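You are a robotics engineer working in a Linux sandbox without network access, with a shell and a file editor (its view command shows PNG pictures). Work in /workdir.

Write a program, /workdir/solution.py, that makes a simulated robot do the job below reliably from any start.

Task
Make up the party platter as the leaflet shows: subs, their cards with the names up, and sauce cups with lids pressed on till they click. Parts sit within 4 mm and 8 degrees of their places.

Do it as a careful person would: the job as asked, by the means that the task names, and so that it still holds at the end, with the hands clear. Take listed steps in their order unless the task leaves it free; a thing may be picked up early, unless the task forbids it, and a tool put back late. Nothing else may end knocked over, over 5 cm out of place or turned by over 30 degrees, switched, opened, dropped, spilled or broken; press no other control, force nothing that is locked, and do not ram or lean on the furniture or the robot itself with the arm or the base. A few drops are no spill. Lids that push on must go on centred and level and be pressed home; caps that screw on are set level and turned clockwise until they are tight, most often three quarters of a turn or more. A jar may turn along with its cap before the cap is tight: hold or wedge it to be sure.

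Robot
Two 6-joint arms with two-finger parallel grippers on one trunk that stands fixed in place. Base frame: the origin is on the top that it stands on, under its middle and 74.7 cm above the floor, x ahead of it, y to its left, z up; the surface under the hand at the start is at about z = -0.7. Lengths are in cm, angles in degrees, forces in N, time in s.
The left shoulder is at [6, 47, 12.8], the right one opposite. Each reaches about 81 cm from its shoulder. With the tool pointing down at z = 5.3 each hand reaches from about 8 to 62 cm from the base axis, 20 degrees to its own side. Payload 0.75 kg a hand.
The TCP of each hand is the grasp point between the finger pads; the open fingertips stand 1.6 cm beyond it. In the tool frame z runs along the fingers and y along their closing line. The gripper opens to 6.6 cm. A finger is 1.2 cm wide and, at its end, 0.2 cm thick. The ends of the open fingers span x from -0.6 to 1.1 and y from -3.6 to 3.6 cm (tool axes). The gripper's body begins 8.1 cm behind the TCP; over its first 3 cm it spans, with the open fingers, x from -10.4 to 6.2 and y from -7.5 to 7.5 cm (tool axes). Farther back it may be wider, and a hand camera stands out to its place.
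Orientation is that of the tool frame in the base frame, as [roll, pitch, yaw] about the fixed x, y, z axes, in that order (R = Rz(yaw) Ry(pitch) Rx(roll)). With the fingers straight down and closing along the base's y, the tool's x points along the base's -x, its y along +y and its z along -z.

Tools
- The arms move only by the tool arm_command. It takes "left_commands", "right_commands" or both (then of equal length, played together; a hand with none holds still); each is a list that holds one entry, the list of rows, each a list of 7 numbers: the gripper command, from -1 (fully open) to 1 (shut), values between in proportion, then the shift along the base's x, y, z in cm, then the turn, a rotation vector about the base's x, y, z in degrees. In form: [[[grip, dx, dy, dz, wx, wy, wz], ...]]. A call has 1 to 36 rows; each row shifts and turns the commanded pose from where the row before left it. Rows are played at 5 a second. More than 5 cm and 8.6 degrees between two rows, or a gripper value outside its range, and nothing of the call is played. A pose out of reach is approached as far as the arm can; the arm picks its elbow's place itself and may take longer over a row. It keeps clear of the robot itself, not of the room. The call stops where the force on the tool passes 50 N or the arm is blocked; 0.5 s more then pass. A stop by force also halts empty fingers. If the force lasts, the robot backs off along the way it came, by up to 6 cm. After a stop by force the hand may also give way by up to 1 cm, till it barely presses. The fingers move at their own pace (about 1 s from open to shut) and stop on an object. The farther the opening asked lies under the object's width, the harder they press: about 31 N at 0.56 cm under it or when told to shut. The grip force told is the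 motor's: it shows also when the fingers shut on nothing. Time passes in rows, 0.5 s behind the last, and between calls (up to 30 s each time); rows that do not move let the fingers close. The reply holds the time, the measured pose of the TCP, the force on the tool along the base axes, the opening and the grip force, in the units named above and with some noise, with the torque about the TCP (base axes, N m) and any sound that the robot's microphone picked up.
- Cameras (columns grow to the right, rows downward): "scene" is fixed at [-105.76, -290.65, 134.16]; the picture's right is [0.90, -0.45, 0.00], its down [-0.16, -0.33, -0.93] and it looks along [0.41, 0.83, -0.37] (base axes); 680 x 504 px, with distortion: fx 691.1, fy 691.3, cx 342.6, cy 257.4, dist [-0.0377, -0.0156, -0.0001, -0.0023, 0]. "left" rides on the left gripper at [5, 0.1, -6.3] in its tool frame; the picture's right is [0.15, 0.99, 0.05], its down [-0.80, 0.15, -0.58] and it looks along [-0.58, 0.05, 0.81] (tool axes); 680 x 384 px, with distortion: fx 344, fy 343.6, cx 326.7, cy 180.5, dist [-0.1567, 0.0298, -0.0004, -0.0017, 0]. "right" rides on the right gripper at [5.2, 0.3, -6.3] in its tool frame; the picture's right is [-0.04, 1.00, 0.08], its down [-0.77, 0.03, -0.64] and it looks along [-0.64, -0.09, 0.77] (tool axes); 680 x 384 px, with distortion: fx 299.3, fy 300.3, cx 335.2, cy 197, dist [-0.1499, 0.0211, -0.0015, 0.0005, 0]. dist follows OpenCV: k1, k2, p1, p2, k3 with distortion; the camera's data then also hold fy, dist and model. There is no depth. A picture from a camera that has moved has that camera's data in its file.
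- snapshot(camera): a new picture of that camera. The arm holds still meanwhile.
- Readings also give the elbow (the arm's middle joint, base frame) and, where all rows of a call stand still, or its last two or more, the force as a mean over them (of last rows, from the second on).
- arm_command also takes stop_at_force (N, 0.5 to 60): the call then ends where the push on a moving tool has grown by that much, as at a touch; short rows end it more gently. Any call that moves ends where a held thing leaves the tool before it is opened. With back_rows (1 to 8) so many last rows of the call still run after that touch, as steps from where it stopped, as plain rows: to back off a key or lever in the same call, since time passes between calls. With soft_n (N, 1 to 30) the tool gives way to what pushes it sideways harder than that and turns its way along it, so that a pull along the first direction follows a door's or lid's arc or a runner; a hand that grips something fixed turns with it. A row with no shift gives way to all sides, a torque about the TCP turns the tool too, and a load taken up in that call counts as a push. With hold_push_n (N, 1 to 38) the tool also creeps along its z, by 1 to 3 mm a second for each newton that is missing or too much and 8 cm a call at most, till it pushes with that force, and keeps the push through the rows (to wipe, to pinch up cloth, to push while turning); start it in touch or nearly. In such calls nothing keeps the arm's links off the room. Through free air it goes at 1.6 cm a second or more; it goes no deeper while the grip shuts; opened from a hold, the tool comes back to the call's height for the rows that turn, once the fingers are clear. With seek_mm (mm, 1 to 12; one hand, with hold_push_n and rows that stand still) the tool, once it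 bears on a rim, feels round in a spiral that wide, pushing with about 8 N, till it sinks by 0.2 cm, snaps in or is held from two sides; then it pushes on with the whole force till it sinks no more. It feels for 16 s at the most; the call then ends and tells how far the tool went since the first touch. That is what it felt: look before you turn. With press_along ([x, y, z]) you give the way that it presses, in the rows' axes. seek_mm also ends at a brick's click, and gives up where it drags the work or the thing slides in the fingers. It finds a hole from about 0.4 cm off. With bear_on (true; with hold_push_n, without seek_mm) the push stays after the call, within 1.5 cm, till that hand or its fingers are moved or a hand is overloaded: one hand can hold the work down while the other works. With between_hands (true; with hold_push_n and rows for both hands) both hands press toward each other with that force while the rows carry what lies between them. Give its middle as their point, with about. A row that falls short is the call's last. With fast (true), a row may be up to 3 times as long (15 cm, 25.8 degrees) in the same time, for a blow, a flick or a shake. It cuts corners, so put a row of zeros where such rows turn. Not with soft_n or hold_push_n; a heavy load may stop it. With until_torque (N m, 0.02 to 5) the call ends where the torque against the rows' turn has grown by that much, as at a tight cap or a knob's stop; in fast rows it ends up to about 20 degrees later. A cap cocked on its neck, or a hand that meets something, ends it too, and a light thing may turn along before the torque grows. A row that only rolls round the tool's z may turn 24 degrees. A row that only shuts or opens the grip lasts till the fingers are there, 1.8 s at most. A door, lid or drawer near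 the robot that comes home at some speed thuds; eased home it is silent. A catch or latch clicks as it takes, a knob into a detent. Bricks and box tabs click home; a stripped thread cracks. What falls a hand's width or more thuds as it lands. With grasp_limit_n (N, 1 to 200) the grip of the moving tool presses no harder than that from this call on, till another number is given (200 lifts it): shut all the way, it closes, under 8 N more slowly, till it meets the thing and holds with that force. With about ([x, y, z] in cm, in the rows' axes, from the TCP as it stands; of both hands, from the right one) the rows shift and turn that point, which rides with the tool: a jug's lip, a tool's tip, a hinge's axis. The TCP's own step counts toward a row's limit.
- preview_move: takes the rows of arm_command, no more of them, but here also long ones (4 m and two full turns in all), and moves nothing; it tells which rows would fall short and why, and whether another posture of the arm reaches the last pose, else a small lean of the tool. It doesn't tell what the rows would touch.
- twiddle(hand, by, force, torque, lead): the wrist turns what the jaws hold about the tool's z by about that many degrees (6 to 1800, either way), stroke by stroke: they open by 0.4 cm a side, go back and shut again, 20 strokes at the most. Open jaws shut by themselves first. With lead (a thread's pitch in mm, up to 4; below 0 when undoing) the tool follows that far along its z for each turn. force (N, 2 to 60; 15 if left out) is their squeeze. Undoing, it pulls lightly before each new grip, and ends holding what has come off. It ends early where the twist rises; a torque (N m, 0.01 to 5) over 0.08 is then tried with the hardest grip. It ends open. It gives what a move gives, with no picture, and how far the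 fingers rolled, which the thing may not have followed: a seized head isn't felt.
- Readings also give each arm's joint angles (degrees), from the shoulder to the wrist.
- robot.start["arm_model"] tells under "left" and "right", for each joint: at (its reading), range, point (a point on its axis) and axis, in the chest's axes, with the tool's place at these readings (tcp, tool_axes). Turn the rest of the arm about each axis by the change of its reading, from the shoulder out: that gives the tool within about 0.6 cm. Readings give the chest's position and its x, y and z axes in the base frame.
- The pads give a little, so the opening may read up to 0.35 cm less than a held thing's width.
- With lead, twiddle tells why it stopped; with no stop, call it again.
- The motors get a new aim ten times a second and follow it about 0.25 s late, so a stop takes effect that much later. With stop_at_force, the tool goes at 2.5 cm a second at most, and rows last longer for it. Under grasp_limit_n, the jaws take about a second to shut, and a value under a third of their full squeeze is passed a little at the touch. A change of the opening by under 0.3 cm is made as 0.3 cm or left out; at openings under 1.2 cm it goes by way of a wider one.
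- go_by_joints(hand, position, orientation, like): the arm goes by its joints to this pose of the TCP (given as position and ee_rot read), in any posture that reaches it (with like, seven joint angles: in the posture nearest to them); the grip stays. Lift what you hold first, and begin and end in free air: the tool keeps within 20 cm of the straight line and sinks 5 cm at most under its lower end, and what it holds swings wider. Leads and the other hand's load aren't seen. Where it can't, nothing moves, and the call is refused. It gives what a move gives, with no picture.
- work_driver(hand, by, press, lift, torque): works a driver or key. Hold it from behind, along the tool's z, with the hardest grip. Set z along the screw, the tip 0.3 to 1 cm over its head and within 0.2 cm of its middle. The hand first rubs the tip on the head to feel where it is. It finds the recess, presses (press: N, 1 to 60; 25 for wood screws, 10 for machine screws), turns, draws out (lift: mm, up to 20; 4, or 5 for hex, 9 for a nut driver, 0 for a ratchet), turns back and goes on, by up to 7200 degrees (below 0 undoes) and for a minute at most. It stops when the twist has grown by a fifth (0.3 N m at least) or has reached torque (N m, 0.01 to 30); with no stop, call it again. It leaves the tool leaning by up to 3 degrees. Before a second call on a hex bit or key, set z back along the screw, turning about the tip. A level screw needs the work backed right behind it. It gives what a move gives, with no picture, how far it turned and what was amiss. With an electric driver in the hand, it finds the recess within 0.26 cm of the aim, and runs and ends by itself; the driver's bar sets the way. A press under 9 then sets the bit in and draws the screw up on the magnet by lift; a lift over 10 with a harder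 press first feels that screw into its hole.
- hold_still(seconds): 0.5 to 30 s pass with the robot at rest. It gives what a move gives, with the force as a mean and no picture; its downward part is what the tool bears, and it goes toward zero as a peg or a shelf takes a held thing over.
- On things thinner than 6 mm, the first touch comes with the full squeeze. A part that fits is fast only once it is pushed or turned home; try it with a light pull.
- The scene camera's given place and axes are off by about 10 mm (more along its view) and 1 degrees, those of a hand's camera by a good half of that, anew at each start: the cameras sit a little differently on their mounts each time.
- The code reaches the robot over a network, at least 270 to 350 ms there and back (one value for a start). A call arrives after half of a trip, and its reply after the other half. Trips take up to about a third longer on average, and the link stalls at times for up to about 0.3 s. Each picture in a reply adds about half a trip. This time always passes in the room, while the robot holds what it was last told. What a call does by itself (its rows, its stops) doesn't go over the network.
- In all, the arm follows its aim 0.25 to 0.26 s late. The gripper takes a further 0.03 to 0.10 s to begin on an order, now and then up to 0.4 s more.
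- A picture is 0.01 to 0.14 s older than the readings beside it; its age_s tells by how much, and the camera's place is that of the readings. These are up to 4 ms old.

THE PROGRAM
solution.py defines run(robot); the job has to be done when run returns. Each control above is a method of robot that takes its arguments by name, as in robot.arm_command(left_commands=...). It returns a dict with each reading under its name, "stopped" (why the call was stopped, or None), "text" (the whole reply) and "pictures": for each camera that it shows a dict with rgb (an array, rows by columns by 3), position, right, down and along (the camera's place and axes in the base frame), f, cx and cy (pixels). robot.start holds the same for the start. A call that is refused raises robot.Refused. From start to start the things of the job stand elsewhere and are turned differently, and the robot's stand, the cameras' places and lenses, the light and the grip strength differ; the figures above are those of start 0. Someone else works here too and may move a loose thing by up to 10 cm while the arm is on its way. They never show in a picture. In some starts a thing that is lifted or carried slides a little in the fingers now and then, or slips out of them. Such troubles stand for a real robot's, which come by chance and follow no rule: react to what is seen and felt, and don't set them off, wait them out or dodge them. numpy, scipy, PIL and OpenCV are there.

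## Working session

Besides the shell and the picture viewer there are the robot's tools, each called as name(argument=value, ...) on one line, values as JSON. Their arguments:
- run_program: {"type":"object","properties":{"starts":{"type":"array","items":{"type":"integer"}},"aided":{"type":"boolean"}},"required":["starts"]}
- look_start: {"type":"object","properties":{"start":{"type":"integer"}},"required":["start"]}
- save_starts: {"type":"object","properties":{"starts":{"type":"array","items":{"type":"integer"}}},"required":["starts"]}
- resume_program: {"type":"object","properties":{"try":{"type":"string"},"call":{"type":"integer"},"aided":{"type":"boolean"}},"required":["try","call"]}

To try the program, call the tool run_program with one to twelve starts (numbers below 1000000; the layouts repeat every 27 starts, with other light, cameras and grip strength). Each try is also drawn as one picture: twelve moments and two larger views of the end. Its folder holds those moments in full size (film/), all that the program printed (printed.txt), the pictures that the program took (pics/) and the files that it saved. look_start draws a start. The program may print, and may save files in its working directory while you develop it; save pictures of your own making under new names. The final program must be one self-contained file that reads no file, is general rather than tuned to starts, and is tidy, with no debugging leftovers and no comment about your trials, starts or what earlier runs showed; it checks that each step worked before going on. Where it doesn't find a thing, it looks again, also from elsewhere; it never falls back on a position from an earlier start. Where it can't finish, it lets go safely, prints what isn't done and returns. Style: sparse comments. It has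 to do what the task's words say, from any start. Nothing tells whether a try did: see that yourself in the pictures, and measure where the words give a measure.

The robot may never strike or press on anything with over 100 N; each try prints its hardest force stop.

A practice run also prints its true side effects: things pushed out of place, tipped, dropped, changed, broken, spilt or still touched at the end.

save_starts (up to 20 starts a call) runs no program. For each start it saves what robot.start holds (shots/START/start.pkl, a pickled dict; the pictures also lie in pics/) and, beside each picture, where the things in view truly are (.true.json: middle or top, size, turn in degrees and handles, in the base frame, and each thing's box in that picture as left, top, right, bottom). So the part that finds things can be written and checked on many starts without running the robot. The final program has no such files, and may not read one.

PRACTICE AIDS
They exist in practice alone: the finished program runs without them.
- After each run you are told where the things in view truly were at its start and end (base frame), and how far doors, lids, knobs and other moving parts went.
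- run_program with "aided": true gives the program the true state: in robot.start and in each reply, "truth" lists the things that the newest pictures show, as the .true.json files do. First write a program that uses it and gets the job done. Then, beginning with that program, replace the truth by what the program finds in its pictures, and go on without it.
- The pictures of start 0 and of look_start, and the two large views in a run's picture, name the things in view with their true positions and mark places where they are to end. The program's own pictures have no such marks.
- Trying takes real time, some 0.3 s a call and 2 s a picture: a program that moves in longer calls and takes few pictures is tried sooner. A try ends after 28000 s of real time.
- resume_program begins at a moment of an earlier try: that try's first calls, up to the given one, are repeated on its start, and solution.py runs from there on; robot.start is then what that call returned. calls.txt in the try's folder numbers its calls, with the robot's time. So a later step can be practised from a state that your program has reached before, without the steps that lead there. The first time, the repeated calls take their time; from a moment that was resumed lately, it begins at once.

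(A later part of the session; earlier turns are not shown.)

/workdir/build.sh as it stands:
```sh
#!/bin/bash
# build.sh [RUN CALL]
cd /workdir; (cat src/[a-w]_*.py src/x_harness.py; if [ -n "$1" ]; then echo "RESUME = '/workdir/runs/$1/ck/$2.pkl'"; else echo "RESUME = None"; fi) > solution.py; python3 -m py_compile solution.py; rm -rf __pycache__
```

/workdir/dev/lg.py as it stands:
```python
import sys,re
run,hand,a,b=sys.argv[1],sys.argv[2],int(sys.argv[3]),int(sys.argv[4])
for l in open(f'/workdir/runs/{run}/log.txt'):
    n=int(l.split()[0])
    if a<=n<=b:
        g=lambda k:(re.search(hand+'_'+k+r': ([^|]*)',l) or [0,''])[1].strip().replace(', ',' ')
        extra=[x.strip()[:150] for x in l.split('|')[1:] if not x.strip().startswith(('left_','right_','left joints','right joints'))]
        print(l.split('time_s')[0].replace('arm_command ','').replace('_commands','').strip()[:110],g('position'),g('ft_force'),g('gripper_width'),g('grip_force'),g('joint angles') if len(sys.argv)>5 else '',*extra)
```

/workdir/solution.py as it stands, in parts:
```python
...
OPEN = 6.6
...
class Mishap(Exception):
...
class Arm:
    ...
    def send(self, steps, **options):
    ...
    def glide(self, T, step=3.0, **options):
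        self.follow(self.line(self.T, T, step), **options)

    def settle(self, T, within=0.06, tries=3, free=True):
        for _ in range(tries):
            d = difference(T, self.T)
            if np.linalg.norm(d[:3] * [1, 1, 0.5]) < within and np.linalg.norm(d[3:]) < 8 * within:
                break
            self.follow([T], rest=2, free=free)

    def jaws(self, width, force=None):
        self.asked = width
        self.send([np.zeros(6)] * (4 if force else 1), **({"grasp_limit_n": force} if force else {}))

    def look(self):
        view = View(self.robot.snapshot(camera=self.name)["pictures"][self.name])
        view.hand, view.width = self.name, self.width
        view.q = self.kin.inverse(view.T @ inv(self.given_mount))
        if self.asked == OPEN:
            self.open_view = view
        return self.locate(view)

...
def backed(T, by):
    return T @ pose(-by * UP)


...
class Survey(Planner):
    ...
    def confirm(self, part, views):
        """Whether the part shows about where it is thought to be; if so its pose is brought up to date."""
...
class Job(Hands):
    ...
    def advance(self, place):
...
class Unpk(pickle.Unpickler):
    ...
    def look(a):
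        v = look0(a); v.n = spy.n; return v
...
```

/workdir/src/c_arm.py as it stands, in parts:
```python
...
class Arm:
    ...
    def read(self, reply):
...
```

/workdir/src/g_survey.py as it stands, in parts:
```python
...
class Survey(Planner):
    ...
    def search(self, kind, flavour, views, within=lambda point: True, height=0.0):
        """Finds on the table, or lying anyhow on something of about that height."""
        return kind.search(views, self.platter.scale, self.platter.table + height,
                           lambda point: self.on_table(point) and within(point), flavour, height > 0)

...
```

```bash
cd /workdir && cat > dev/gr.py <<'E'
import sys,re,glob
for d in sorted(sum((glob.glob(f'/workdir/runs/{p}_start*') for p in sys.argv[1:]),[])):
    L=[l for l in open(d+'/log.txt') if 'arm_command' in l]; s=re.search(r'scale ([\d.]+)',open(d+'/out.txt').read()); s=float(s[1]) if s else 1; out=[]
    for i,l in enumerate(L):
        m=re.search(r"'(left|right)_commands'.*'grasp_limit_n': ([\d.]+)",l[:120])
        if m and float(m[2]) not in (4.5,200):
            g=lambda l,k: float(re.search(m[1]+'_'+k+r': ([-\d.]+)',l)[1])
            w=[g(x,'gripper_width') for x in L[i:i+3]]
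            if w[0]>2.5: out.append(f"{1-w[0]/5.3/s:.2f}({g(l,'grip_force')},{g(L[i+1],'grip_force')}){'*'*(m[2]!='4.0')}"[1:])
    print(d[14:],s,*out)
E
python3 dev/gr.py 028 030 031
```

```text
028_start1 1.014 .10(3.9,3.4) .11(1.6,3.7) .09(4.0,3.5) .11(6.4,2.9) .10(3.6,3.7) .11(4.1,3.4)
028_start2 0.989 .07(2.8,7.5) .07(2.2,2.4) .07(2.3,3.1) .07(3.0,2.7) .07(2.8,2.5) .07(2.9,2.5) .08(3.0,2.8) .07(3.0,2.5) .08(2.8,3.4) .07(2.9,2.7)
028_start3 1
028_start4 1.008 .07(3.3,3.5) .10(4.0,4.2) .07(2.9,3.3) .07(2.6,2.2)
028_start5 0.992 .10(5.4,4.9) .02(3.3,5.1) .09(10.2,6.1) .06(5.0,5.2) .06(5.5,5.3) .06(5.1,4.8) .09(6.0,4.8) .06(5.6,5.2)
028_start6 0.913 .10(2.8,1.8) .14(11.5,3.5) .14(8.9,3.4) .15(9.7,3.8) .20(10.0,4.5) .23(8.0,3.9) .17(2.8,2.6) .20(8.7,4.1)
030_start1 1.015 .10(3.9,4.0) .09(3.3,3.1) .10(3.6,3.6) .08(2.8,2.3) .14(0.4,3.8) .09(2.9,3.1)
030_start11 0.893 .10(1.6,3.9) .13(0.8,5.6) .07(3.3,3.1) .11(4.3,4.8) .17(3.6,4.9)
030_start16 0.918 .13(4.3,4.1) .10(2.0,2.5) .15(10.4,5.0) .10(8.1,3.3) .09(2.8,3.2) .11(3.5,2.9) .09(2.8,2.3) .10(2.9,2.8) .11(3.8,3.5) .09(2.6,5.2) .12(8.8,5.6)
030_start18 1.016 .06(4.1,4.5) .08(4.2,5.0) .07(4.1,4.5) .04(3.5,3.0) .06(4.8,3.9) .00(3.2,3.1) .06(4.8,4.6)
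030_start19 0.899 .14(8.5,4.9) .12(3.1,5.1) .13(10.4,4.6) .08(0.9,5.0) .07(3.3,3.2) .13(2.4,4.3) .14(2.2,5.3)
030_start2 0.989 .07(2.6,2.4) .07(2.5,2.4) .07(2.8,2.8) .07(3.0,3.1) .08(3.6,3.1) .07(2.7,3.3) .09(3.4,3.3) .07(3.0,3.1)
030_start22 0.884 .05(4.2,4.5) .09(2.9,2.5) 0.03(3.4,3.4) 0.03(2.8,3.2)
030_start3 1.014 .07(2.8,3.3) .08(2.7,3.3) .05(2.2,2.2) .08(3.2,2.9) .13(9.0,5.3) .13(1.6,4.9) 0.12(6.8,7.1)*
030_start4 1.008 .08(3.4,3.1) .08(3.7,3.5) .07(3.6,3.0) .08(3.4,3.4) .09(1.7,5.4) .07(2.5,3.5) .10(4.4,3.7) .07(3.3,3.3)
030_start6 0.913 .10(2.7,2.7) .16(3.5,4.2) .12(3.3,3.5) .12(2.3,4.8) .11(2.3,2.7) .13(3.5,3.6) .17(4.7,4.7)
030_start8 0.944 .06(3.1,1.8) .09(3.3,3.2) .07(3.0,2.6) .08(3.1,2.8) .07(2.6,3.3) .01(1.8,2.2)
030_start91 0.979 .10(2.5,2.5) .12(2.6,2.7) .16(7.8,3.9) .12(2.9,2.9)
031_start1 1.015 .10(4.1,3.6) .09(2.9,3.0) .07(2.7,1.9) .14(8.2,5.2) .11(4.2,3.9) .11(4.1,4.4)
031_start11 0.893 .09(3.6,4.6) .08(3.7,3.0) .09(4.6,3.7) .12(3.0,3.4) .07(2.9,2.4) .11(3.4,4.8) .11(10.5,5.7) .07(2.7,2.6)
031_start2 0.988 .07(2.8,2.5) .07(3.3,4.0)* .06(2.8,2.0) .08(2.6,2.8) .06(2.0,2.0) .08(3.6,3.5) .06(3.2,2.1) .06(2.4,2.9) .06(2.6,2.6) .05(4.3,3.7)*
031_start22 0.884 .05(4.4,4.4) .10(3.5,3.2) .04(2.9,3.3) .05(4.5,4.6) .05(3.3,3.7) .05(4.8,4.3) .03(2.9,3.4)
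031_start27 0.999 .10(2.1,6.1) .02(3.9,3.8) .08(3.3,3.3) .11(2.7,4.1) .07(3.2,3.0) .10(4.4,4.3) .11(7.0,5.1) .08(4.2,4.1)
031_start3 1.014 .10(1.5,4.3) .09(2.7,3.4) .03(1.6,1.9) .11(12.6,2.4) .10(4.9,3.9) .09(3.6,3.8)
031_start6 0.913 .11(2.0,2.4) .13(3.7,3.6) .11(0.9,3.6) .13(3.6,3.7) .11(2.8,3.0) .19(8.8,4.6) .14(2.9,2.7)
031_start91 0.98 .10(2.6,0.1) .11(6.6,0.8) .14(5.0,3.6)* .13(3.7,3.5) .12(2.4,2.1) .17(14.2,4.9) .10(2.4,4.7) .06(9.4,4.0) .10(3.2,2.9)
```

```bash
cd /workdir && ls runs/031_start6/ck runs/031_start22/ck | sort -n | head -8 | tr '\n' ' '; cat > dev/exp_grip.py <<'E'

def EXP(job, spy):
    def close_on(self, arm, part, grasp, side_view):
        arm.settle(backed(part.T @ grasp, part.STANDOFF), 0.15, 1)
        self.confirm(part, [arm.look(), side_view])
        arm.glide(part.T @ grasp, 0.5, free=False, rest=2)
        for limit in (4.0, 200):
            out = []
            for k in range(5):
                arm.jaws(2 * part.half[1] + 0.1 - 0.31 * k, limit)
                f = arm.reply[arm.name + '_grip_force']; w = arm.width
                arm.send([np.zeros(6)] * 3)
                out.append(f"{arm.asked:.2f}:{w}/{f},{arm.width}/{arm.reply[arm.name + '_grip_force']}")
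                if f > (3.6 if limit < 9 else 3): break
            print('GRIP', limit, round(2 * part.half[1], 2), *out)
            arm.jaws(OPEN)
        arm.glide(backed(arm.T, 5), 1)
        raise Mishap('x')
    Job.close_on = close_on
    for step in job.steps[:3]:
        with suppress(Mishap): job.advance(step[0])
E
n=$(ls runs/031_start6/ck | sort -n | head -1); ./build.sh 031_start6 ${n%.pkl}; cat dev/exp_grip.py >> solution.py; echo $n
```

```text
 runs/031_start22/ck: runs/031_start6/ck: 109.pkl 109.pkl 136.pkl 136.pkl 159.pkl 109.pkl
```

resume_program(try="031_start6", call=109, aided=true)

```text
start 6: the program ran to its end; ended at 247 s after 28 calls; force stops 0; side effects: pp turkey1 is still touched; picture: runs/032_start6/film.png
truly, at the start (base frame, cm): party platter middle [40.6, -7.0, 0.4], turned -68.0 degrees; ham sub middle [32.0, 33.4, 3.2], turned 29.0 degrees; ham sub middle [20.2, 31.9, 3.2], turned 152.0 degrees; ham card middle [42.0, -36.5, 3.6], turned -74.0 degrees; turkey sub middle [29.9, 16.4, 3.2], turned -169.0 degrees; turkey sub middle [50.6, 29.7, 2.9], turned 18.0 degrees; turkey card middle [50.3, -34.2, 3.6], turned 106.0 degrees; veggie sub middle [18.0, 6.5, 2.0], turned 126.0 degrees; veggie sub middle [19.8, 21.5, 2.4], turned -93.0 degrees; veggie card middle [46.1, -35.4, 3.6], turned -74.0 degrees; marinara sauce cup middle [24.1, -24.5, 1.3], turned -132.0 degrees; garlic sauce cup middle [16.4, -32.0, 1.3], turned 178.0 degrees; pesto sauce cup middle [37.3, -59.3, 1.3], turned 79.0 degrees; honey mustard sauce cup middle [19.0, -6.0, 1.3], turned -114.0 degrees; sauce lid middle [30.8, -49.0, 0.1], turned 140.0 degrees; sauce lid middle [34.1, -41.8, 0.1], turned 175.0 degrees
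truly, at the end (base frame, cm): party platter middle [40.6, -7.0, 0.4], turned -68.0 degrees; ham sub middle [32.0, 33.4, 3.2], turned 29.0 degrees; ham sub middle [20.1, 32.2, 3.2], turned 152.0 degrees; ham card middle [42.0, -36.5, 3.6], turned -74.0 degrees; turkey sub middle [29.9, 16.4, 3.2], turned -169.0 degrees; turkey sub middle [27.8, 48.0, 21.2], turned -178.0 degrees; turkey card middle [50.3, -34.2, 3.6], turned 106.0 degrees; veggie sub middle [18.1, 6.5, 2.0], turned 126.0 degrees; veggie sub middle [19.8, 21.5, 2.4], turned -93.0 degrees; veggie card middle [46.1, -35.4, 3.6], turned -74.0 degrees; marinara sauce cup middle [24.1, -24.5, 1.3], turned -132.0 degrees; garlic sauce cup middle [16.4, -32.0, 1.3], turned 178.0 degrees; pesto sauce cup middle [37.3, -59.3, 1.3], turned 79.0 degrees; honey mustard sauce cup middle [19.0, -6.0, 1.3], turned -114.0 degrees; sauce lid middle [30.8, -49.0, 0.1], turned 140.0 degrees; sauce lid middle [34.1, -41.8, 0.1], turned 175.0 degrees
Not done: ham sub, ham sub, turkey sub, turkey sub, veggie sub, veggie
```

```bash
cd /workdir && grep -E "GRIP|Error" runs/032*/out.txt
```

```text
(no output)
```

```bash
cd /workdir && cut -c1-230 runs/032_start6/out.txt; python3 dev/lg.py 032_start6 left 109 140 | cut -c1-120 | tail -22
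```

```text
109 make_leg == ham sub left cost 0.5 last True at [19.77 32.16  3.06] lean 0 t 0
111     confirm ham sub l 1 40 1.0 [ 0.07  0.04  0.1   2.46 -1.64  0.27] | err [-0.58 -0.33  0.11] yaw 1 tilt 3/0
113     confirm ham sub l 1 80 1.0 [ 0.04 -0.08 -0.14  1.56 -3.03 -0.07] | err [-0.53 -0.41 -0.03] yaw 1 tilt 7/0
114       move 10 [ 0.09  0.03  0.   -0.2   0.15  0.21] F [1. 0. 2.] 
117   !! stopped in row 4 (left hand): the held thing left the tool; the commanded pose is now the measured one  
117 make_leg == turkey sub left cost 2.3 last True at [50.14 30.51  2.74] lean 13 t 187.8
119     confirm turkey sub l 1 42 1.0 [-0.04  0.03  0.14  1.55  0.98 -0.23] | err [-0.71  0.21  0.12] yaw 2 tilt 15/15
122     confirm turkey sub l 1 86 1.0 [ 0.08 -0.02 -0.11  2.67 -0.38 -0.61] | err [-0.62  0.2   0.01] yaw 2 tilt 14/15
123       move 11 [-0.06 -0.15  0.01 -0.33  0.11 -0.06] F [ 1. -1.  2.] 
126   !! stopped in row 4 (left hand): the held thing left the tool; the commanded pose is now the measured one  
126 make_leg == veggie sub right cost 0.6 last True at [17.95  6.69  1.8 ] lean 0 t 208.8
129     confirm veggie sub r 1 46 1.0 [-0.14 -0.08  0.16 -0.8   1.42  0.02] | err [-0.4  -0.52  0.1 ] yaw 1 tilt 1/0
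132     confirm veggie sub r 1 84 1.0 [ 0.04  0.06 -0.13  0.27  2.03  0.07] | err [-0.36 -0.46 -0.03] yaw 1 tilt 3/0
133       move 10 [ 0.17  0.09  0.1  -0.05 -0.27  0.01] F [-0.  1.  2.] 
136   !! stopped in row 4 (right hand): the held thing left the tool; the commanded pose is now the measured one  
Stopping: experiment over
Not done: ham sub, ham sub, turkey sub, turkey sub, veggie sub, veggie sub, ham card, turkey card, veggie card, marinara cup, garlic cup, pesto cup, honey mustard cup, lid of the marinara cup, lid of the garlic cup, lid of the pes
DONE 137 246.9 79 2
FINAL su313.0 su323.4 su265.7 su257.0 su372.2 su337.9 ca423.0 ca310.2 ca246.5 cu248.3 cu295.1 cu460.4 cu227.9 li419.4 li351.2 li284.4 li220.4
116 {'left': (3, -0.5)} None [20.38 30.76 4.15] [0.2 -1.6 -0.5] 5.11 0.1  head pan, tilt: [-11.6, 59.9]
117 {'left': (4, -0.4), 'grasp_limit_n': 4.0} stopped in row 4 (left hand): the held thing left the tool; the  [20.32 30
118 {'left': (17, -1.0)} None [49.52 29.45 10.77] [-6.5 2.5 -1.3] 6.59 0.0  head pan, tilt: [-11.6, 59.9]
119 snapshot {'camera': 'left'} None taken     
120 {'left': (19, -1.0)} None [49.17 28.48 9.13] [0.9 -0.2 1.5] 6.59 0.1  head pan, tilt: [-11.6, 59.9]
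121 {'left': (3, -1.0)} None [49.11 28.33 9.14] [2.7 -1.8 1.0] 6.59 0.1  head pan, tilt: [-11.6, 59.9]
122 snapshot {'camera': 'left'} None taken     
123 {'left': (13, -1.0)} None [49.97 28.65 4.0] [1.1 -0.4 1.8] 6.59 0.1  head pan, tilt: [-11.6, 59.9]
124 {'left': (4, -0.5), 'grasp_limit_n': 4.0} None [49.95 28.92 3.8] [-2.6 1.9 1.2] 4.9 0.8  head pan, tilt: [-11.6, 59.
125 {'left': (3, -0.5)} None [49.95 28.92 3.8] [-3.3 1.4 0.3] 4.86 1.0  head pan, tilt: [-11.6, 59.9]
126 {'left': (4, -0.4), 'grasp_limit_n': 4.0} stopped in row 4 (left hand): the held thing left the tool; the  [50.05 28
127 {'left': (31, -0.4)} None [28.56 48.2 21.59] [4.0 -0.5 0.8] 4.64 0.7  head pan, tilt: [-11.6, 59.9]
128 {'right': (27, -1.0)} None [28.5 48.18 21.66] [4.9 -0.6 0.8] 4.64 0.5  head pan, tilt: [-11.6, 59.9]
129 snapshot {'camera': 'right'} None taken     
130 {'right': (20, -1.0)} None [28.5 48.18 21.66] [4.1 0.3 0.8] 4.64 1.0  head pan, tilt: [-11.6, 59.9]
131 {'right': (3, -1.0)} None [28.5 48.18 21.66] [4.6 -0.7 0.4] 4.64 0.9  head pan, tilt: [-11.6, 59.9]
132 snapshot {'camera': 'right'} None taken     
133 {'right': (12, -1.0)} None [28.49 48.18 21.66] [3.9 0.5 0.5] 4.64 0.3  head pan, tilt: [-11.6, 59.9]
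134 {'right': (4, -0.5), 'grasp_limit_n': 4.0} None [28.49 48.18 21.66] [3.8 -0.7 1.1] 4.64 0.2  head pan, tilt: [-11.6,
135 {'right': (3, -0.5)} None [28.49 48.18 21.66] [3.9 0.5 1.3] 4.64 1.1  head pan, tilt: [-11.6, 59.9]
136 {'right': (4, -0.4), 'grasp_limit_n': 4.0} stopped in row 4 (right hand): the held thing left the tool; th [28.49 48
137 {'right': (30, -0.4)} None [28.49 48.16 21.65] [0.6 -0.5 -0.2] 4.64 0.9  head pan, tilt: [-11.6, 59.9]
```

```bash
cd /workdir && ls && cat build.sh && wc -l src/* && cat src/c_arm.py
```

```text
build.sh
dev
old
pics
runs
shots
solution.py
src
start0
#!/bin/bash
# build.sh [RUN CALL]
cd /workdir; (cat src/[a-w]_*.py src/x_harness.py; if [ -n "$1" ]; then echo "RESUME = '/workdir/runs/$1/ck/$2.pkl'"; else echo "RESUME = None"; fi) > solution.py; python3 -m py_compile solution.py; rm -rf __pycache__
   155 src/a_geom.py
   259 src/b_vision.py
   291 src/c_arm.py
   174 src/d_platter.py
   524 src/e_parts.py
   178 src/f_plan.py
   232 src/g_survey.py
   236 src/h_hands.py
   195 src/i_job.py
   127 src/x_harness.py
  2371 total


# ---------------------------------------------------------------- arms

OPEN = 6.6
TIP = np.array([0.35, 0.0, 1.6])
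# Cross-sections of a finger: z, least and greatest x, and inner and outer face beyond half the opening.
FINGER = [(1.61, -0.14, 0.86, 0.0, 0.17), (0.6, -0.5, 1.06, 0.1, 0.63), (-0.9, -1.03, 1.35, 0.24, 1.3),
          (-2.5, -1.6, 1.66, 0.4, 2.02), (-3.1, -1.8, 1.8, 0.45, 3.1), (-4.0, -2.13, 2.0, 0.55, 3.75),
          (-5.5, -2.7, 2.2, 0.7, 3.9), (-8.1, -2.9, 2.2, 0.9, 4.2)]


def finger_bodies(width):
    for side in (1, -1):
        rings = [[(x, side * (y + width / 2), z) for x in (x0, x1) for y in (y0, y1)] for z, x0, x1, y0, y1 in FINGER]
        for a, b in zip(rings, rings[1:]):
            yield np.array(a + b)


def finger_edges(width):
    parts = []
    for side in (1, -1):
        for a, b, bright, count in (((0.855, 0.165, 1.6), (1.565, 1.79, -2.0), (1, 1, 1), 20),
                                    ((0.7, 0.0, 1.61), (0.0, 0.0, 1.61), (0, -1, 1), 5),
                                    ((-0.14, -0.005, 1.6), (-2.13, 0.545, -4.0), (0, -1, 0), 20)):
            ends = (np.array([a, b]) + [0, width / 2, 0]) * [1, side, 1]
            parts.append(Edges.line(*ends, np.array(bright) * [1, side, 1], count))
    return Edges.join(parts)


def hand_spheres(width):
    """Rows of centre and radius that cover the fingers, the body and its cameras."""
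    finger = [(0.36, 0.45, 0.08, 1.5, 0.1), (0.28, 0.52, 0.41, 0.5, 0.31), (0.15, 0.65, 0.82, -1.0, 0.58),
              (0.0, 0.8, 1.22, -2.5, 0.9), (0.0, 1.45, 1.75, -4.7, 1.4), (0.0, 0.8, 1.75, -6.5, 1.4)]
    return np.array([(x + i * dx, j * (y + width / 2), z, r) for x, dx, y, z, r in finger for i in (1, -1) for j in (1, -1)]
                    + [(x, y, -8.7, 1.7) for x in (-1, 1) for y in (-6.4, -3.2, 0, 3.2, 6.4)]
                    + [(5.1, 0, -8, 2.3), (-9.2, 0, -11.7, 3.2), (-7.3, 0, -12.3, 3.0), (-0.7, 0, -11.5, 3.7),
                       (0, 0, -16, 4.7), (0, 0, -20, 5.0)])


class Mishap(Exception):
    pass


class Blocked(Mishap):
    pass


class Arm:
    """Moves one arm in true coordinates, making up for its joint errors and its friction."""

    # Spread of the joint offsets, the base's shift and tilt, and the camera's shift and turn.
    SPREAD = np.array([1.5, 0.8, 0.8, 3, 2, 3] + [0.6, 0.4, 0.3, 0.4, 0.4] + [0.6] * 3 + [0.5] * 3)
    JOINTS, ZONE = [0, 1, 3, 4, 5, 6], (11.6, 11.6, 16.2)
    # Each joint rests off its command by its drag, its drag and its sag under load, and a local bias.
    PLAY = np.array([[0.3, 0.1, 0.15, 0.22, 0.11, 0.36], [0, 0.17, 0.25, 0, 0, 0], [0, 0.36, 0.4, 0.3, 0.5, 0], [0] * 6])
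    PLAY_SPREAD = np.array([[0.06] * 6, [0, 0.04, 0.06, 0, 0, 0], [0, 0.06, 0.1, 0.3, 0.3, 0], [0.08] * 6])
    STIFFNESS = np.radians([6000, 27000, 25000, 8000, 8000, 1500])

    def __init__(self, robot, name):
        self.robot, self.name = robot, name
        start = robot.start
        model, chest = start["arm_model"][name], np.array(start["chest position"])
        self.kin = Kinematics(model, chest)
        self.side = np.sign(self.kin.shoulder[1])
        tool = pose(np.array(model["tcp"]) + chest, Rotation.from_matrix(np.array(model["tool_axes"]).T).as_matrix())
        self.signs = np.sign(np.sum(self.kin.chain(self.kin.inverse(tool))[2] * np.array(model["axis"])[self.JOINTS], 1))
        picture = start["pictures"].get(name) or robot.snapshot(camera=name)["pictures"][name]
        self.given_mount = inv(tool) @ View(picture).T
        self.set_errors(np.zeros(len(self.SPREAD)))
        self.load, self.hold, self.open_view, self.clicked = None, None, None, False
        self.read(start)
        self.asked = self.width
        self.play = self.PLAY.copy()
        self.doubt = np.diag(np.r_[np.zeros(6), self.PLAY_SPREAD.ravel()] ** 2)
        self.lose_aim(0.3)

    def set_errors(self, errors):
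        self.errors = errors
        about = pose(self.kin.shoulder)
        self.base = about @ nudge([*errors[6:11], 0]) @ inv(about)
        self.mount = self.given_mount @ nudge(errors[11:])

    def true(self, q):
        return self.base @ self.kin.forward(q + self.errors[:6])

    def motor(self, T):
        return self.kin.inverse(inv(self.base) @ T) - self.errors[:6]

    def reaches(self, T, slack=0.6, spare=7.0):
        return self.kin.reaches(inv(self.base) @ T, slack, spare)

    def drawn_in(self, T, slack=0.9):
        """The pose, moved level towards the shoulder as far as needed to be in reach."""
        w = self.kin.wrist(inv(self.base) @ T)
        most = np.sqrt(max((self.kin.upper + self.kin.fore - slack) ** 2 - w[2] ** 2, 100))
        return shifted(T, -heading(bearing(w)) * max(np.hypot(*w[:2]) - most, 0))

    def drawn_out(self, T):
        """The pose, moved level as far as needed for the load to rise clear of the shoulder."""
        if not self.load:
            return T
        out = self.load_points(T) - self.kin.shoulder
        return shifted(T, heading(bearing(out.mean(0))) * max(self.ZONE[0] + 0.3 - np.hypot(*out.T[:2]).min(), 0))

    @property
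    def T(self):
        return self.true(self.q)

    @property
    def holding(self):
        return self.load is not None and self.width > 1.4 * self.load.half[1] - 0.12

    def load_points(self, T):
        rings = apply(T @ self.hold @ inv(self.load.T), self.load.solid().corners()[::2]).reshape(2, -1, 3)
        return np.linspace(rings, np.roll(rings, 1, 1), 3, endpoint=False).reshape(-1, 3)

    def spheres(self, Ts, width=None, loaded=True):
        """Centres, for each of the poses, and radii of spheres round the hand, its load and the forearm."""
        spheres = hand_spheres(width or max(self.width, self.asked))
        if self.load and loaded:
            spheres = np.r_[spheres, self.load_points(pose()) @ np.eye(3, 4)]
        out = self.kin.wrist(Ts)[:, None]
        forearm = self.kin.shoulder + out * (1 - np.outer([0.12, 0.24, 0.36], [1, 1, 0]))
        return np.hstack([placed(Ts, spheres[:, :3]), forearm]), np.r_[spheres[:, 3], 4, 4, 4]

    def off_base(self, Ts, width=None):
        """For each pose, the room between the hand and the zone that the robot keeps free round the shoulder."""
        room, spheres = np.full(len(Ts), 6.0), hand_spheres(width or max(self.width, self.asked))
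        near = np.linalg.norm((Ts[:, :3, 3] - self.kin.shoulder)[:, :2], axis=1) < 28
        if near.any():
            as_read = np.array([self.kin.forward(q) for q in self.motor(Ts[near])])
            zone = Solid(pose(self.kin.shoulder * [1, 1, 0]), self.ZONE, self.ZONE[0])
            room[near] = gaps(placed(as_read, spheres[:, :3]), spheres[:, 3], [zone])[:, 0]
        return room

    def solids(self, fingers=True):
        points = self.kin.chain(self.q)[1]
        fore = pose((points[2] + points[3]) / 2, rot_z(self.q[0]) @ rot_y(self.q[1] + self.q[2]))
        boxes = [((0, 0, -9), (2.7, 7.7, 1.6), 1), ((5.1, 0, -8.3), (2.4, 2.3, 2.4), 1),
                 ((-8, 0, -12), (4, 2.6, 2.8), 2), ((0, 0, -17), (4.5, 4.5, 7.5), 4)]
        for side in (1, -1) * fingers:
            boxes += [((0.2, side * (self.width / 2 + y), z), (x, y, height), 0)
                      for x, y, z, height in ((0.9, 0.4, 0.7, 0.9), (1.5, 0.9, -1.4, 1.2), (2.5, 1.8, -5.0, 2.4))]
        return [Solid(self.T @ pose(at), half, rounding) for at, half, rounding in boxes] + [
            Solid(fore, (4.5, 4.5, self.kin.fore / 2 + 3), 4)]

    def hulls(self):
        return [solid.corners() for solid in self.solids(False)] + [apply(self.T, body) for body in finger_bodies(self.width)]

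    def read(self, reply):
        self.reply = reply
        q = self.signs * np.array(reply[self.name + "_joint angles"])[self.JOINTS]
        T, points, axes = self.kin.chain(q)
        J = np.radians(np.cross(axes, T[:3, 3] - points)).T
        miss = np.array(reply[self.name + "_position"]) - T[:3, 3]
        self.q = q + J.T @ np.linalg.solve(J @ J.T + 0.15 * np.eye(3), miss)
        self.width = reply[self.name + "_gripper_width"]
        self.force = np.array(reply.get(self.name + "_mean force", reply[self.name + "_ft_force"]))
        heard = reply["text"].partition("heard:")[2].partition("\n")[0]
        self.clicked |= "snap" in heard or "click" in heard
        if self.load:
            self.load.T = self.T @ self.hold

    def send(self, steps, **options):
        grip = float(np.clip(1 - 2 * self.asked / OPEN, -1, 1))
        rows = [[grip, *map(float, step)] for step in steps]
        try:
            self.read(self.robot.arm_command(**{self.name + "_commands": [rows]}, **options))
        except self.robot.Refused as refusal:
            raise Blocked(str(refusal)) from refusal
        if self.reply["stopped"] or "out of reach" in self.reply["text"]:
            self.lose_aim()
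            raise Blocked(self.reply["stopped"] or "out of reach")

    def lag_terms(self, q, way):
        T, points, axes = self.kin.chain(q)
        levers = [-np.cross(axes, c - points)[:, 2] / 30 for c in (points[2], points[3], T[:3, 3])]
        weight = levers[0] * (np.arange(6) < 2) + levers[1] + 0.7 * levers[2]
        return np.array([-way, -way * np.abs(weight), weight, np.ones(6)])

    def aim_for(self, q, way, push=0.0):
        """What to command for the joints to come to q, with the fingertips pushing straight down."""
        T, points, axes = self.kin.chain(q)
        strain = -push * np.cross(axes, apply(T, TIP) - points)[:, 2] / self.STIFFNESS
        return self.kin.forward(q + strain - np.sum(self.lag_terms(q, way) * self.play, 0))

    def lose_aim(self, by=1.0):
        self.aim = self.aim_for(self.q, np.zeros(6))
        self.doubt[:6], self.doubt[:, :6] = 0, 0
        self.doubt[:6, :6] = by ** 2 * np.eye(6)

    def follow(self, path, rest=1, free=True, push=0.0):
        """Plays poses one a row. Each joint is led by its lag, which free moves keep measuring."""
        start, aim, steps = self.q, self.aim, []
        q, way, run, pace = start, np.zeros(6), np.zeros(6), 0
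        for T in path:
            change = np.clip(self.motor(self.drawn_in(T, 0.25)), *(self.kin.limits + [3, -3]).T) - q
            go = np.abs(change) > 0.03
            run = np.where(go & (np.sign(change) != way), 0, run) + go * np.abs(change)
            way = np.where(go, np.sign(change), way)
            q, pace = q + go * change, 0.5 * pace + np.abs(change).max()
            last, aim = aim, self.aim_for(q, way, push)
            step = difference(aim, last)
            pieces = int(max(np.linalg.norm(step[:3]) / 4.95, np.linalg.norm(step[3:]) / 8.5)) + 1
            steps += [step / pieces] * pieces
        steps += [np.zeros(6)] * rest
        for k in range(0, len(steps), 36):
            self.send(steps[k:k + 36])
        self.aim = aim
        fade = np.r_[np.ones(24), [np.exp(-np.abs(q - start).max() / 30)] * 6]
        self.doubt = self.doubt * np.outer(fade, fade) + np.diag((1 - fade ** 2) * self.PLAY_SPREAD[3, 0] ** 2)
        if free:
            direct, went = np.abs(q - start - way * run) < 0.1, self.q - start
            real = np.where(direct, np.sign(went) * (np.abs(went) > 0.08), way)
            q = q + np.sum((self.lag_terms(q, real) - self.lag_terms(q, way)) * self.play, 0)
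            self.learn_play(q, real, np.where((real != 0) & (direct | (run > 0.5)), 0.06 + 0.015 * pace, 0.4))

    def learn_play(self, q, way, noise):
        T, points, axes = self.kin.chain(q)
        J = np.c_[np.radians(np.cross(axes, T[:3, 3] - points)), axes @ T[:3, :3]].T
        H = np.hstack([np.linalg.inv(J), *map(np.diag, self.lag_terms(q, way))])
        gain = self.doubt @ H.T @ np.linalg.inv(H @ self.doubt @ H.T + np.diag(noise ** 2))
        change = gain @ (self.q - q)
        self.aim = shifted(self.aim @ pose(R=turn(change[3:6])), change[:3])
        self.play += change[6:].reshape(4, 6)
        self.doubt -= gain @ H @ self.doubt

    def line(self, A, B, step=3.0):
        d = difference(B, A)
        count = int(max(np.linalg.norm(d[:3]) / step, np.linalg.norm(d[3:]) / 7)) + 1
        return [moved(A, d * k / count) for k in range(1, count + 1)]

    def arc(self, A, B, inward=0.0, fineness=1):
        """A way on which the wrist swings round the shoulder while the tool turns about the vertical."""
        qa, qb = self.motor(A), self.motor(B)
        about = (qb[0] - qa[0]) - (qb[5] - qa[5])
        M = B[:3, :3] @ A[:3, :3].T
        yaw = about + wrap(bearing([M[0, 0] + M[1, 1], M[1, 0] - M[0, 1]]) - about)
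        lean = turn_of(rot_z(-yaw) @ M)
        a, b = (np.array([bearing(w), np.hypot(*w[:2]), w[2]]) for w in map(self.kin.wrist, (A, B)))

        def at(t):
            swing, out, up = a + t * (b - a) - [0, 4 * t * (1 - t) * inward, 0]
            R = rot_z(t * yaw) @ turn(t * lean) @ A[:3, :3]
            return pose(self.kin.shoulder + heading(swing) * out + up * UP + R[:, 2] * self.kin.hand, R)

        probe = [at(t) for t in np.linspace(0, 1, 9)]
        d = np.array([difference(n, p) for p, n in zip(probe, probe[1:])])
        count = int(8 * fineness * (np.linalg.norm(d.reshape(-1, 2, 3), axis=2) / [4.2, 7.8]).max()) + 1
        return [at(k / count) for k in range(1, count + 1)]

    def glide(self, T, step=3.0, **options):
        self.follow(self.line(self.T, T, step), **options)

    def settle(self, T, within=0.06, tries=3, free=True):
        for _ in range(tries):
            d = difference(T, self.T)
            if np.linalg.norm(d[:3] * [1, 1, 0.5]) < within and np.linalg.norm(d[3:]) < 8 * within:
                break
            self.follow([T], rest=2, free=free)

    def jaws(self, width, force=None):
        self.asked = width
        self.send([np.zeros(6)] * (4 if force else 1), **({"grasp_limit_n": force} if force else {}))

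    def look(self):
        view = View(self.robot.snapshot(camera=self.name)["pictures"][self.name])
        view.hand, view.width = self.name, self.width
        view.q = self.kin.inverse(view.T @ inv(self.given_mount))
        if self.asked == OPEN:
            self.open_view = view
        return self.locate(view)

    def locate(self, view):
        view.tool = self.true(view.q)
        view.T = view.tool @ self.mount
        view.free = np.full_like(view.free, 255)
        for body in finger_bodies(view.width):
            view.hide(apply(inv(self.mount), body), 5)
        return view

    def spot(self, swing, out, z, yaw=0.0, pitch=-12.0):
        """A pose given round the shoulder; swing and yaw count towards the other arm."""
        return pose(self.kin.shoulder * [1, 1, 0] + heading(-self.side * swing) * out + z * UP,
                    downward(-self.side * (swing + yaw), pitch))

    def aimed_at(self, point, distance, R, ahead=1.6):
        """The pose with axes R that has the point in view beyond the fingertips, or between them."""
        eye = self.mount[:3, 3]
        return pose(point - R @ (eye + distance * unit(np.array([ahead, 0, 1.6]) - eye)), R)
```

```bash
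cd /workdir && cat src/h_hands.py
```

```text
# ---------------------------------------------------------------- handling

class Hands(Survey):
    """Picks parts up and puts them down, looking before each move that has to be exact."""

    def close_on(self, arm, part, grasp, side_view):
        """From the standoff: looks, goes in and grips."""
        arm.settle(backed(part.T @ grasp, part.STANDOFF), 0.15, 1)
        before = part.T
        if not self.confirm(part, [arm.look(), side_view]):
            if not self.other(arm).load:
                self.find_again(part)
            raise Mishap(f"the {part} wasn't between the fingers")
        if isinstance(part, Round):
            part.T = pose(part.at, before)
        T = part.T @ grasp
        if not arm.reaches(T, 0.3, 2.0):
            raise Mishap(f"the {part} lies out of reach")
        arm.glide(backed(T, part.STANDOFF - 0.5), 0.5)
        arm.settle(backed(T, part.STANDOFF - 0.5))
        arm.glide(T, 0.5, free=False, rest=2)
        if (inv(arm.T) @ T)[2, 3] > 0.45:
            raise Mishap(f"the fingers don't get round the {part}")
        arm.jaws(0, part.SQUEEZE)
        width = 2 * np.abs(grasp[:3, 1]) @ part.half if isinstance(part, Coloured) else 2 * part.half[0]
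        if not 0.7 * width - 0.12 < arm.width < width + 0.55:
            raise Mishap(f"the {part} wasn't gripped")
        part.T = moved(part.T, np.r_[0, 0, 0, part.turn_onto(arm.T[:3, 1]) / 2])
        arm.load, arm.hold = part, inv(arm.T) @ part.T
        arm.hold[1, 3] = 0

    def pick(self, arm, part, grasp, side_view):
        self.travel(arm, backed(part.T @ grasp, part.STANDOFF))
        self.close_on(arm, part, grasp, side_view)
        part.seat = None
        loose = shifted(arm.T, 1.3 * UP)
        arm.follow(arm.line(arm.T, loose, 0.7) + arm.line(loose, arm.drawn_out(shifted(loose, 1.2 * UP)), 0.7))

    def release(self, arm):
        part, arm.load = arm.load, None
        arm.jaws(min(2 * part.half[1] + 1.1, OPEN))
        if arm.width < arm.asked - 0.3:
            # Fingers that press outwards would take along what stops them.
            arm.jaws(arm.width - 0.3)
        arm.glide(backed(arm.T, part.STANDOFF), 0.8)
        arm.jaws(part.opening)

    def way_to_put(self, arm, target):
        """The best pose of the hand that has its load at the target, and its cost."""
        Ts = target @ arm.load.turns() @ inv(arm.hold)
        costs = self.strain(arm, Ts, arm.load, arm.load.opening - 1)
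        return Ts[costs.argmin()], costs.min()

    def carry(self, arm, target, above):
        T, cost = self.way_to_put(arm, target)
        if cost > 60:
            raise Mishap(f"the {arm.load} can't be put down as it is held")
        T = shifted(T, above * UP)
        if np.linalg.norm(difference(T, arm.T) / np.repeat([5, 20], 3)) > 1:
            self.park(self.other(arm))
        self.travel(arm, T)
        arm.settle(T, 0.15, 1)

    @staticmethod
    def turned_like(part, target):
        Ts = target @ part.turns()
        return Ts[np.sum(Ts[:, :3, :3] * part.T[:3, :3], (1, 2)).argmax()]

    def check_hold(self, arm, views):
        """Sees how the load sits in the fingers, which it may have slid or swung in."""
        part, tool = arm.load, views[0].tool
        spread = (0.3, 0.3, 0.3, 3, 3, 0.01 if isinstance(part, Round) else 3)
        best, views = Fit(tool @ arm.hold), [self.visible(view, part) for view in views]
        model = self.unsunk(part.model_in_grip(arm.hold[1, :3], arm.width), part.T)
        pads = pose(TIP * [1, 1, 0] + np.clip(arm.hold[2, 3] - part.half[2] / 2, 0, 1.4) * UP)
        for swing, drop in itertools.product((0, 12, -12, 24, -24, 36, -36, 50, -50), (0, 0.5, 1.0, -0.5)):
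            T = shifted(tool @ pads @ pose(R=rot_y(swing)) @ inv(pads) @ arm.hold, -drop * UP)
            fit = fit_edges(views, model, T, spread, (16, 10, 6, 5))
            if fit.merit * (0.3 + fit.least_share) > (1.1 + abs(swing) / 80) * best.merit * (0.3 + best.least_share):
                best = fit
            if best.least_share > 0.72:
                break
        if best.share < 0.45:
            raise Mishap(f"the {part} doesn't show in the hand")
        part.T, arm.hold = best.T, inv(tool) @ best.T

    @staticmethod
    def lower(arm, T, step=0.25):
        arm.glide(T, step, free=False, rest=2)
        return arm.T[2, 3] - T[2, 3] < 0.42

    def set_aside(self, arm, stop):
        self.carry(arm, stop, 1.5)
        self.check_hold(arm, [arm.look(), self.watch(self.other(arm), arm.load)])
        T = self.turned_like(arm.load, stop) @ inv(arm.hold)
        arm.glide(shifted(T, 0.6 * UP), 0.5)
        self.lower(arm, T)
        self.release(arm)

    def watch(self, arm, part):
        """A look at what the other hand holds and at the platter, across that hand's own view."""
        holder, platter = self.other(arm), self.platter
        own = unit((holder.T @ holder.mount)[:3, 3] - part.at)
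        solids = holder.solids() + [p.solid() for p in self.parts if 0 < np.linalg.norm(p.at - part.at) < 22]
        landmarks = apply(platter.T, np.r_[Platter.RIM.points[::40], Platter.WELLS * 2] * platter.scale)

        def in_sight(cameras, marks):
            back = cameras[:, None, :3, 3] - marks
            rays = marks + back * np.linspace(0.08, 0.8, 12)[:, None, None, None]
            free = np.min([solid.distance(rays).min(0) for solid in solids], 0) > 0
            return np.mean(free & arm.open_view.clear(-back @ cameras[:, :3, :3]), 1)

        def dislike(Ts):
            cameras = Ts @ arm.mount
            way = unit(cameras[:, :3, 3] - part.at)
            return 3 * (way @ own) ** 2 - part.BROADSIDE * np.abs(way @ part.T[:3, 1]) \
                - 7 * in_sight(cameras, part.solid().corners()[::3]) + 6 * np.exp(-5 * in_sight(cameras, landmarks))

        return self.look_at(part.at, 19, dislike, arm)

    def hover(self, arm, place):
        """Brings the load over its place and looks with both hands. Gives the platter's pose."""
        for _ in range(4):
            self.carry(arm, self.platter.T @ place.T, place.depth + 1.2)
            views, hold = [self.watch(self.other(arm), arm.load), arm.look()][::-1], arm.hold
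            self.check_hold(arm, views)
            platter = self.platter_in(views)
            if platter is None:
                self.park(self.other(arm))
                self.park(arm)
                self.find_platter_again()
            elif np.linalg.norm(difference(arm.hold, hold)[3:]) < 9:
                return platter
        raise Mishap(f"the {arm.load} can't be lined up with its place")

    def set_in(self, arm, place):
        """Lowers the load into its hollow or onto its cup, with the fingertips staying above the platter."""
        for _ in range(3):
            platter = self.hover(arm, place)
            T = self.turned_like(arm.load, platter @ place.T) @ inv(arm.hold)
            above, half_way = (shifted(T, z * UP) for z in (place.depth + 0.25, 0.45 * place.depth))
            tips = apply(T, np.vstack(list(finger_bodies(arm.width))))[:, 2].min()
            arm.glide(above, 0.3)
            arm.settle(above, 0.05, 5)
            if self.lower(arm, half_way):
                if not place.under:
                    arm.settle(half_way, 0.12, 2, free=False)
                if self.lower(arm, shifted(T, max(platter[2, 3] + 0.3 - tips, 0) * UP)):
                    return self.release(arm)
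        raise Mishap(f"the {arm.load} doesn't go into its place")

    def hand_over(self, giver, goal):
        card, taker = giver.load, self.other(giver)
        Ts = np.array([pose((x, y, self.platter.table + 16), rot_z(yaw))
                       for x in (22, 28, 34) for y in (-5, 0, 5) for yaw in range(0, 360, 15)])
        options = []
        onward = self.grip_costs(card, [goal], 1.8, True)[0, self.arms.index(taker)].min(1)
        for grasp, later in zip(card.grasps(), np.minimum(onward + Card.TAKING, 25 + Card.GIVING)):
            grasp = card.turns()[int(grasp[0, 2] * inv(giver.hold)[0, 2] > 0)] @ grasp
            costs = later + self.strain(giver, Ts @ inv(giver.hold)) + self.strain(taker, Ts @ grasp, card, card.opening) / 3
            options.append((costs.min(), Ts[costs.argmin()], grasp))
        cost, T, grasp = min(options, key=lambda option: option[0])
        if cost > 60:
            raise Mishap(f"the {card} can't be handed over")
        self.travel(giver, T @ inv(giver.hold))
        side_view = self.watch(taker, card)
        self.check_hold(giver, [giver.look(), side_view])
        taker.asked = card.opening
        self.travel(taker, backed(card.T @ grasp, 12))
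        taker.glide(backed(card.T @ grasp, card.STANDOFF), 1.5)
        self.close_on(taker, card, grasp, side_view)
        self.release(giver)
        giver.glide(backed(giver.T, 8), 2)
        self.park(giver)
        return taker

    def peck(self, arm, target, offsets, tilt):
        """Feels for the slot with one corner of the card, then rocks the card upright and home."""
        card = arm.load
        side = 1 if inv(arm.hold)[0, 3] > 0 else -1
        hold, (hx, _, hz), depth = arm.hold, card.half, Platter.DEPTH * card.scale
        slot = backed(self.turned_like(card, target), hz - depth)

        def at(inset, aside, height, lean):
            corner = pose((side * (hx - inset), aside, height), rot_y(side * lean))
            return slot @ corner @ pose((-side * hx, 0, hz)) @ inv(hold)

        def short_of(start, *stages):
            path = []
            for *end, rows in stages:
                path += [at(*key) for key in np.linspace(start, end, rows + 1)[1:]]
                start = end
            arm.follow(path, rest=2, free=False)
            return card.at[2] - (path[-1] @ hold)[2, 3]

        while tilt > 2 and self.strain(arm, at(0.6, 0, -0.55, tilt)[None], card)[0] > 60:
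            tilt -= 2
        for y in offsets:
            over, inside = (0.6, y, 0.3, tilt), (0.6, y, -0.55, tilt)
            arm.glide(at(*over), 0.4)
            arm.settle(at(*over), 0.03, 2)
            if short_of(over, (*inside, 6)) < 0.28:
                rocked = short_of(inside, (-0.3, y, -0.6, tilt, 5), (-0.3, y, -0.65, 0, 8)) < 0.4
                return rocked and short_of((-0.3, y, -0.65, 0), (-0.05, y, -depth, 0, 4)) < 0.35
        return False

    def slot_in(self, arm, place):
        card = arm.load
        for spacing, share in zip((0.06, 0.09, 0.05, 0.12, 0.07), (1, 1, 0.55, 1, 0.35)):
            offsets = spacing * np.array([0, 1, -1, 2, -2, 3, -3])
            if self.peck(arm, self.hover(arm, place) @ place.T, offsets, share * card.TILT):
                views = [arm.look(), self.other(arm).look()]
                platter = self.platter_in(views)
                self.check_hold(arm, views)
                if platter is not None and place.holds(inv(platter) @ card.T):
                    return self.release(arm)
            arm.glide(shifted(arm.T, 1.5 * UP), 0.5)
        raise Mishap(f"the {card} doesn't go into its slot")

    def press(self, arm, lid):
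        """Pushes on the middle of the lid with shut fingertips, harder and harder till it clicks."""
        top = lid.at + lid.half[2] * UP
        R = arm.T[:3, :3]
        T = pose(top - R @ (TIP - [np.clip(5 * R[2, 0], -0.5, 0.5), 0, 0]), R)
        arm.jaws(0, 200)
        arm.glide(shifted(T, 0.4 * UP), 0.5)
        arm.settle(shifted(T, 0.4 * UP))
        arm.glide(T, 0.2, free=False)
        for force in (5, 10, 15, 21, 27, 33, 39):
            if not arm.clicked:
                arm.follow([shifted(T, -0.15 * UP)], rest=2, free=False, push=force)
        arm.follow([T, T] + arm.line(T, shifted(T, 2 * UP), 0.7))
        arm.asked = OPEN
        return arm.clicked
```

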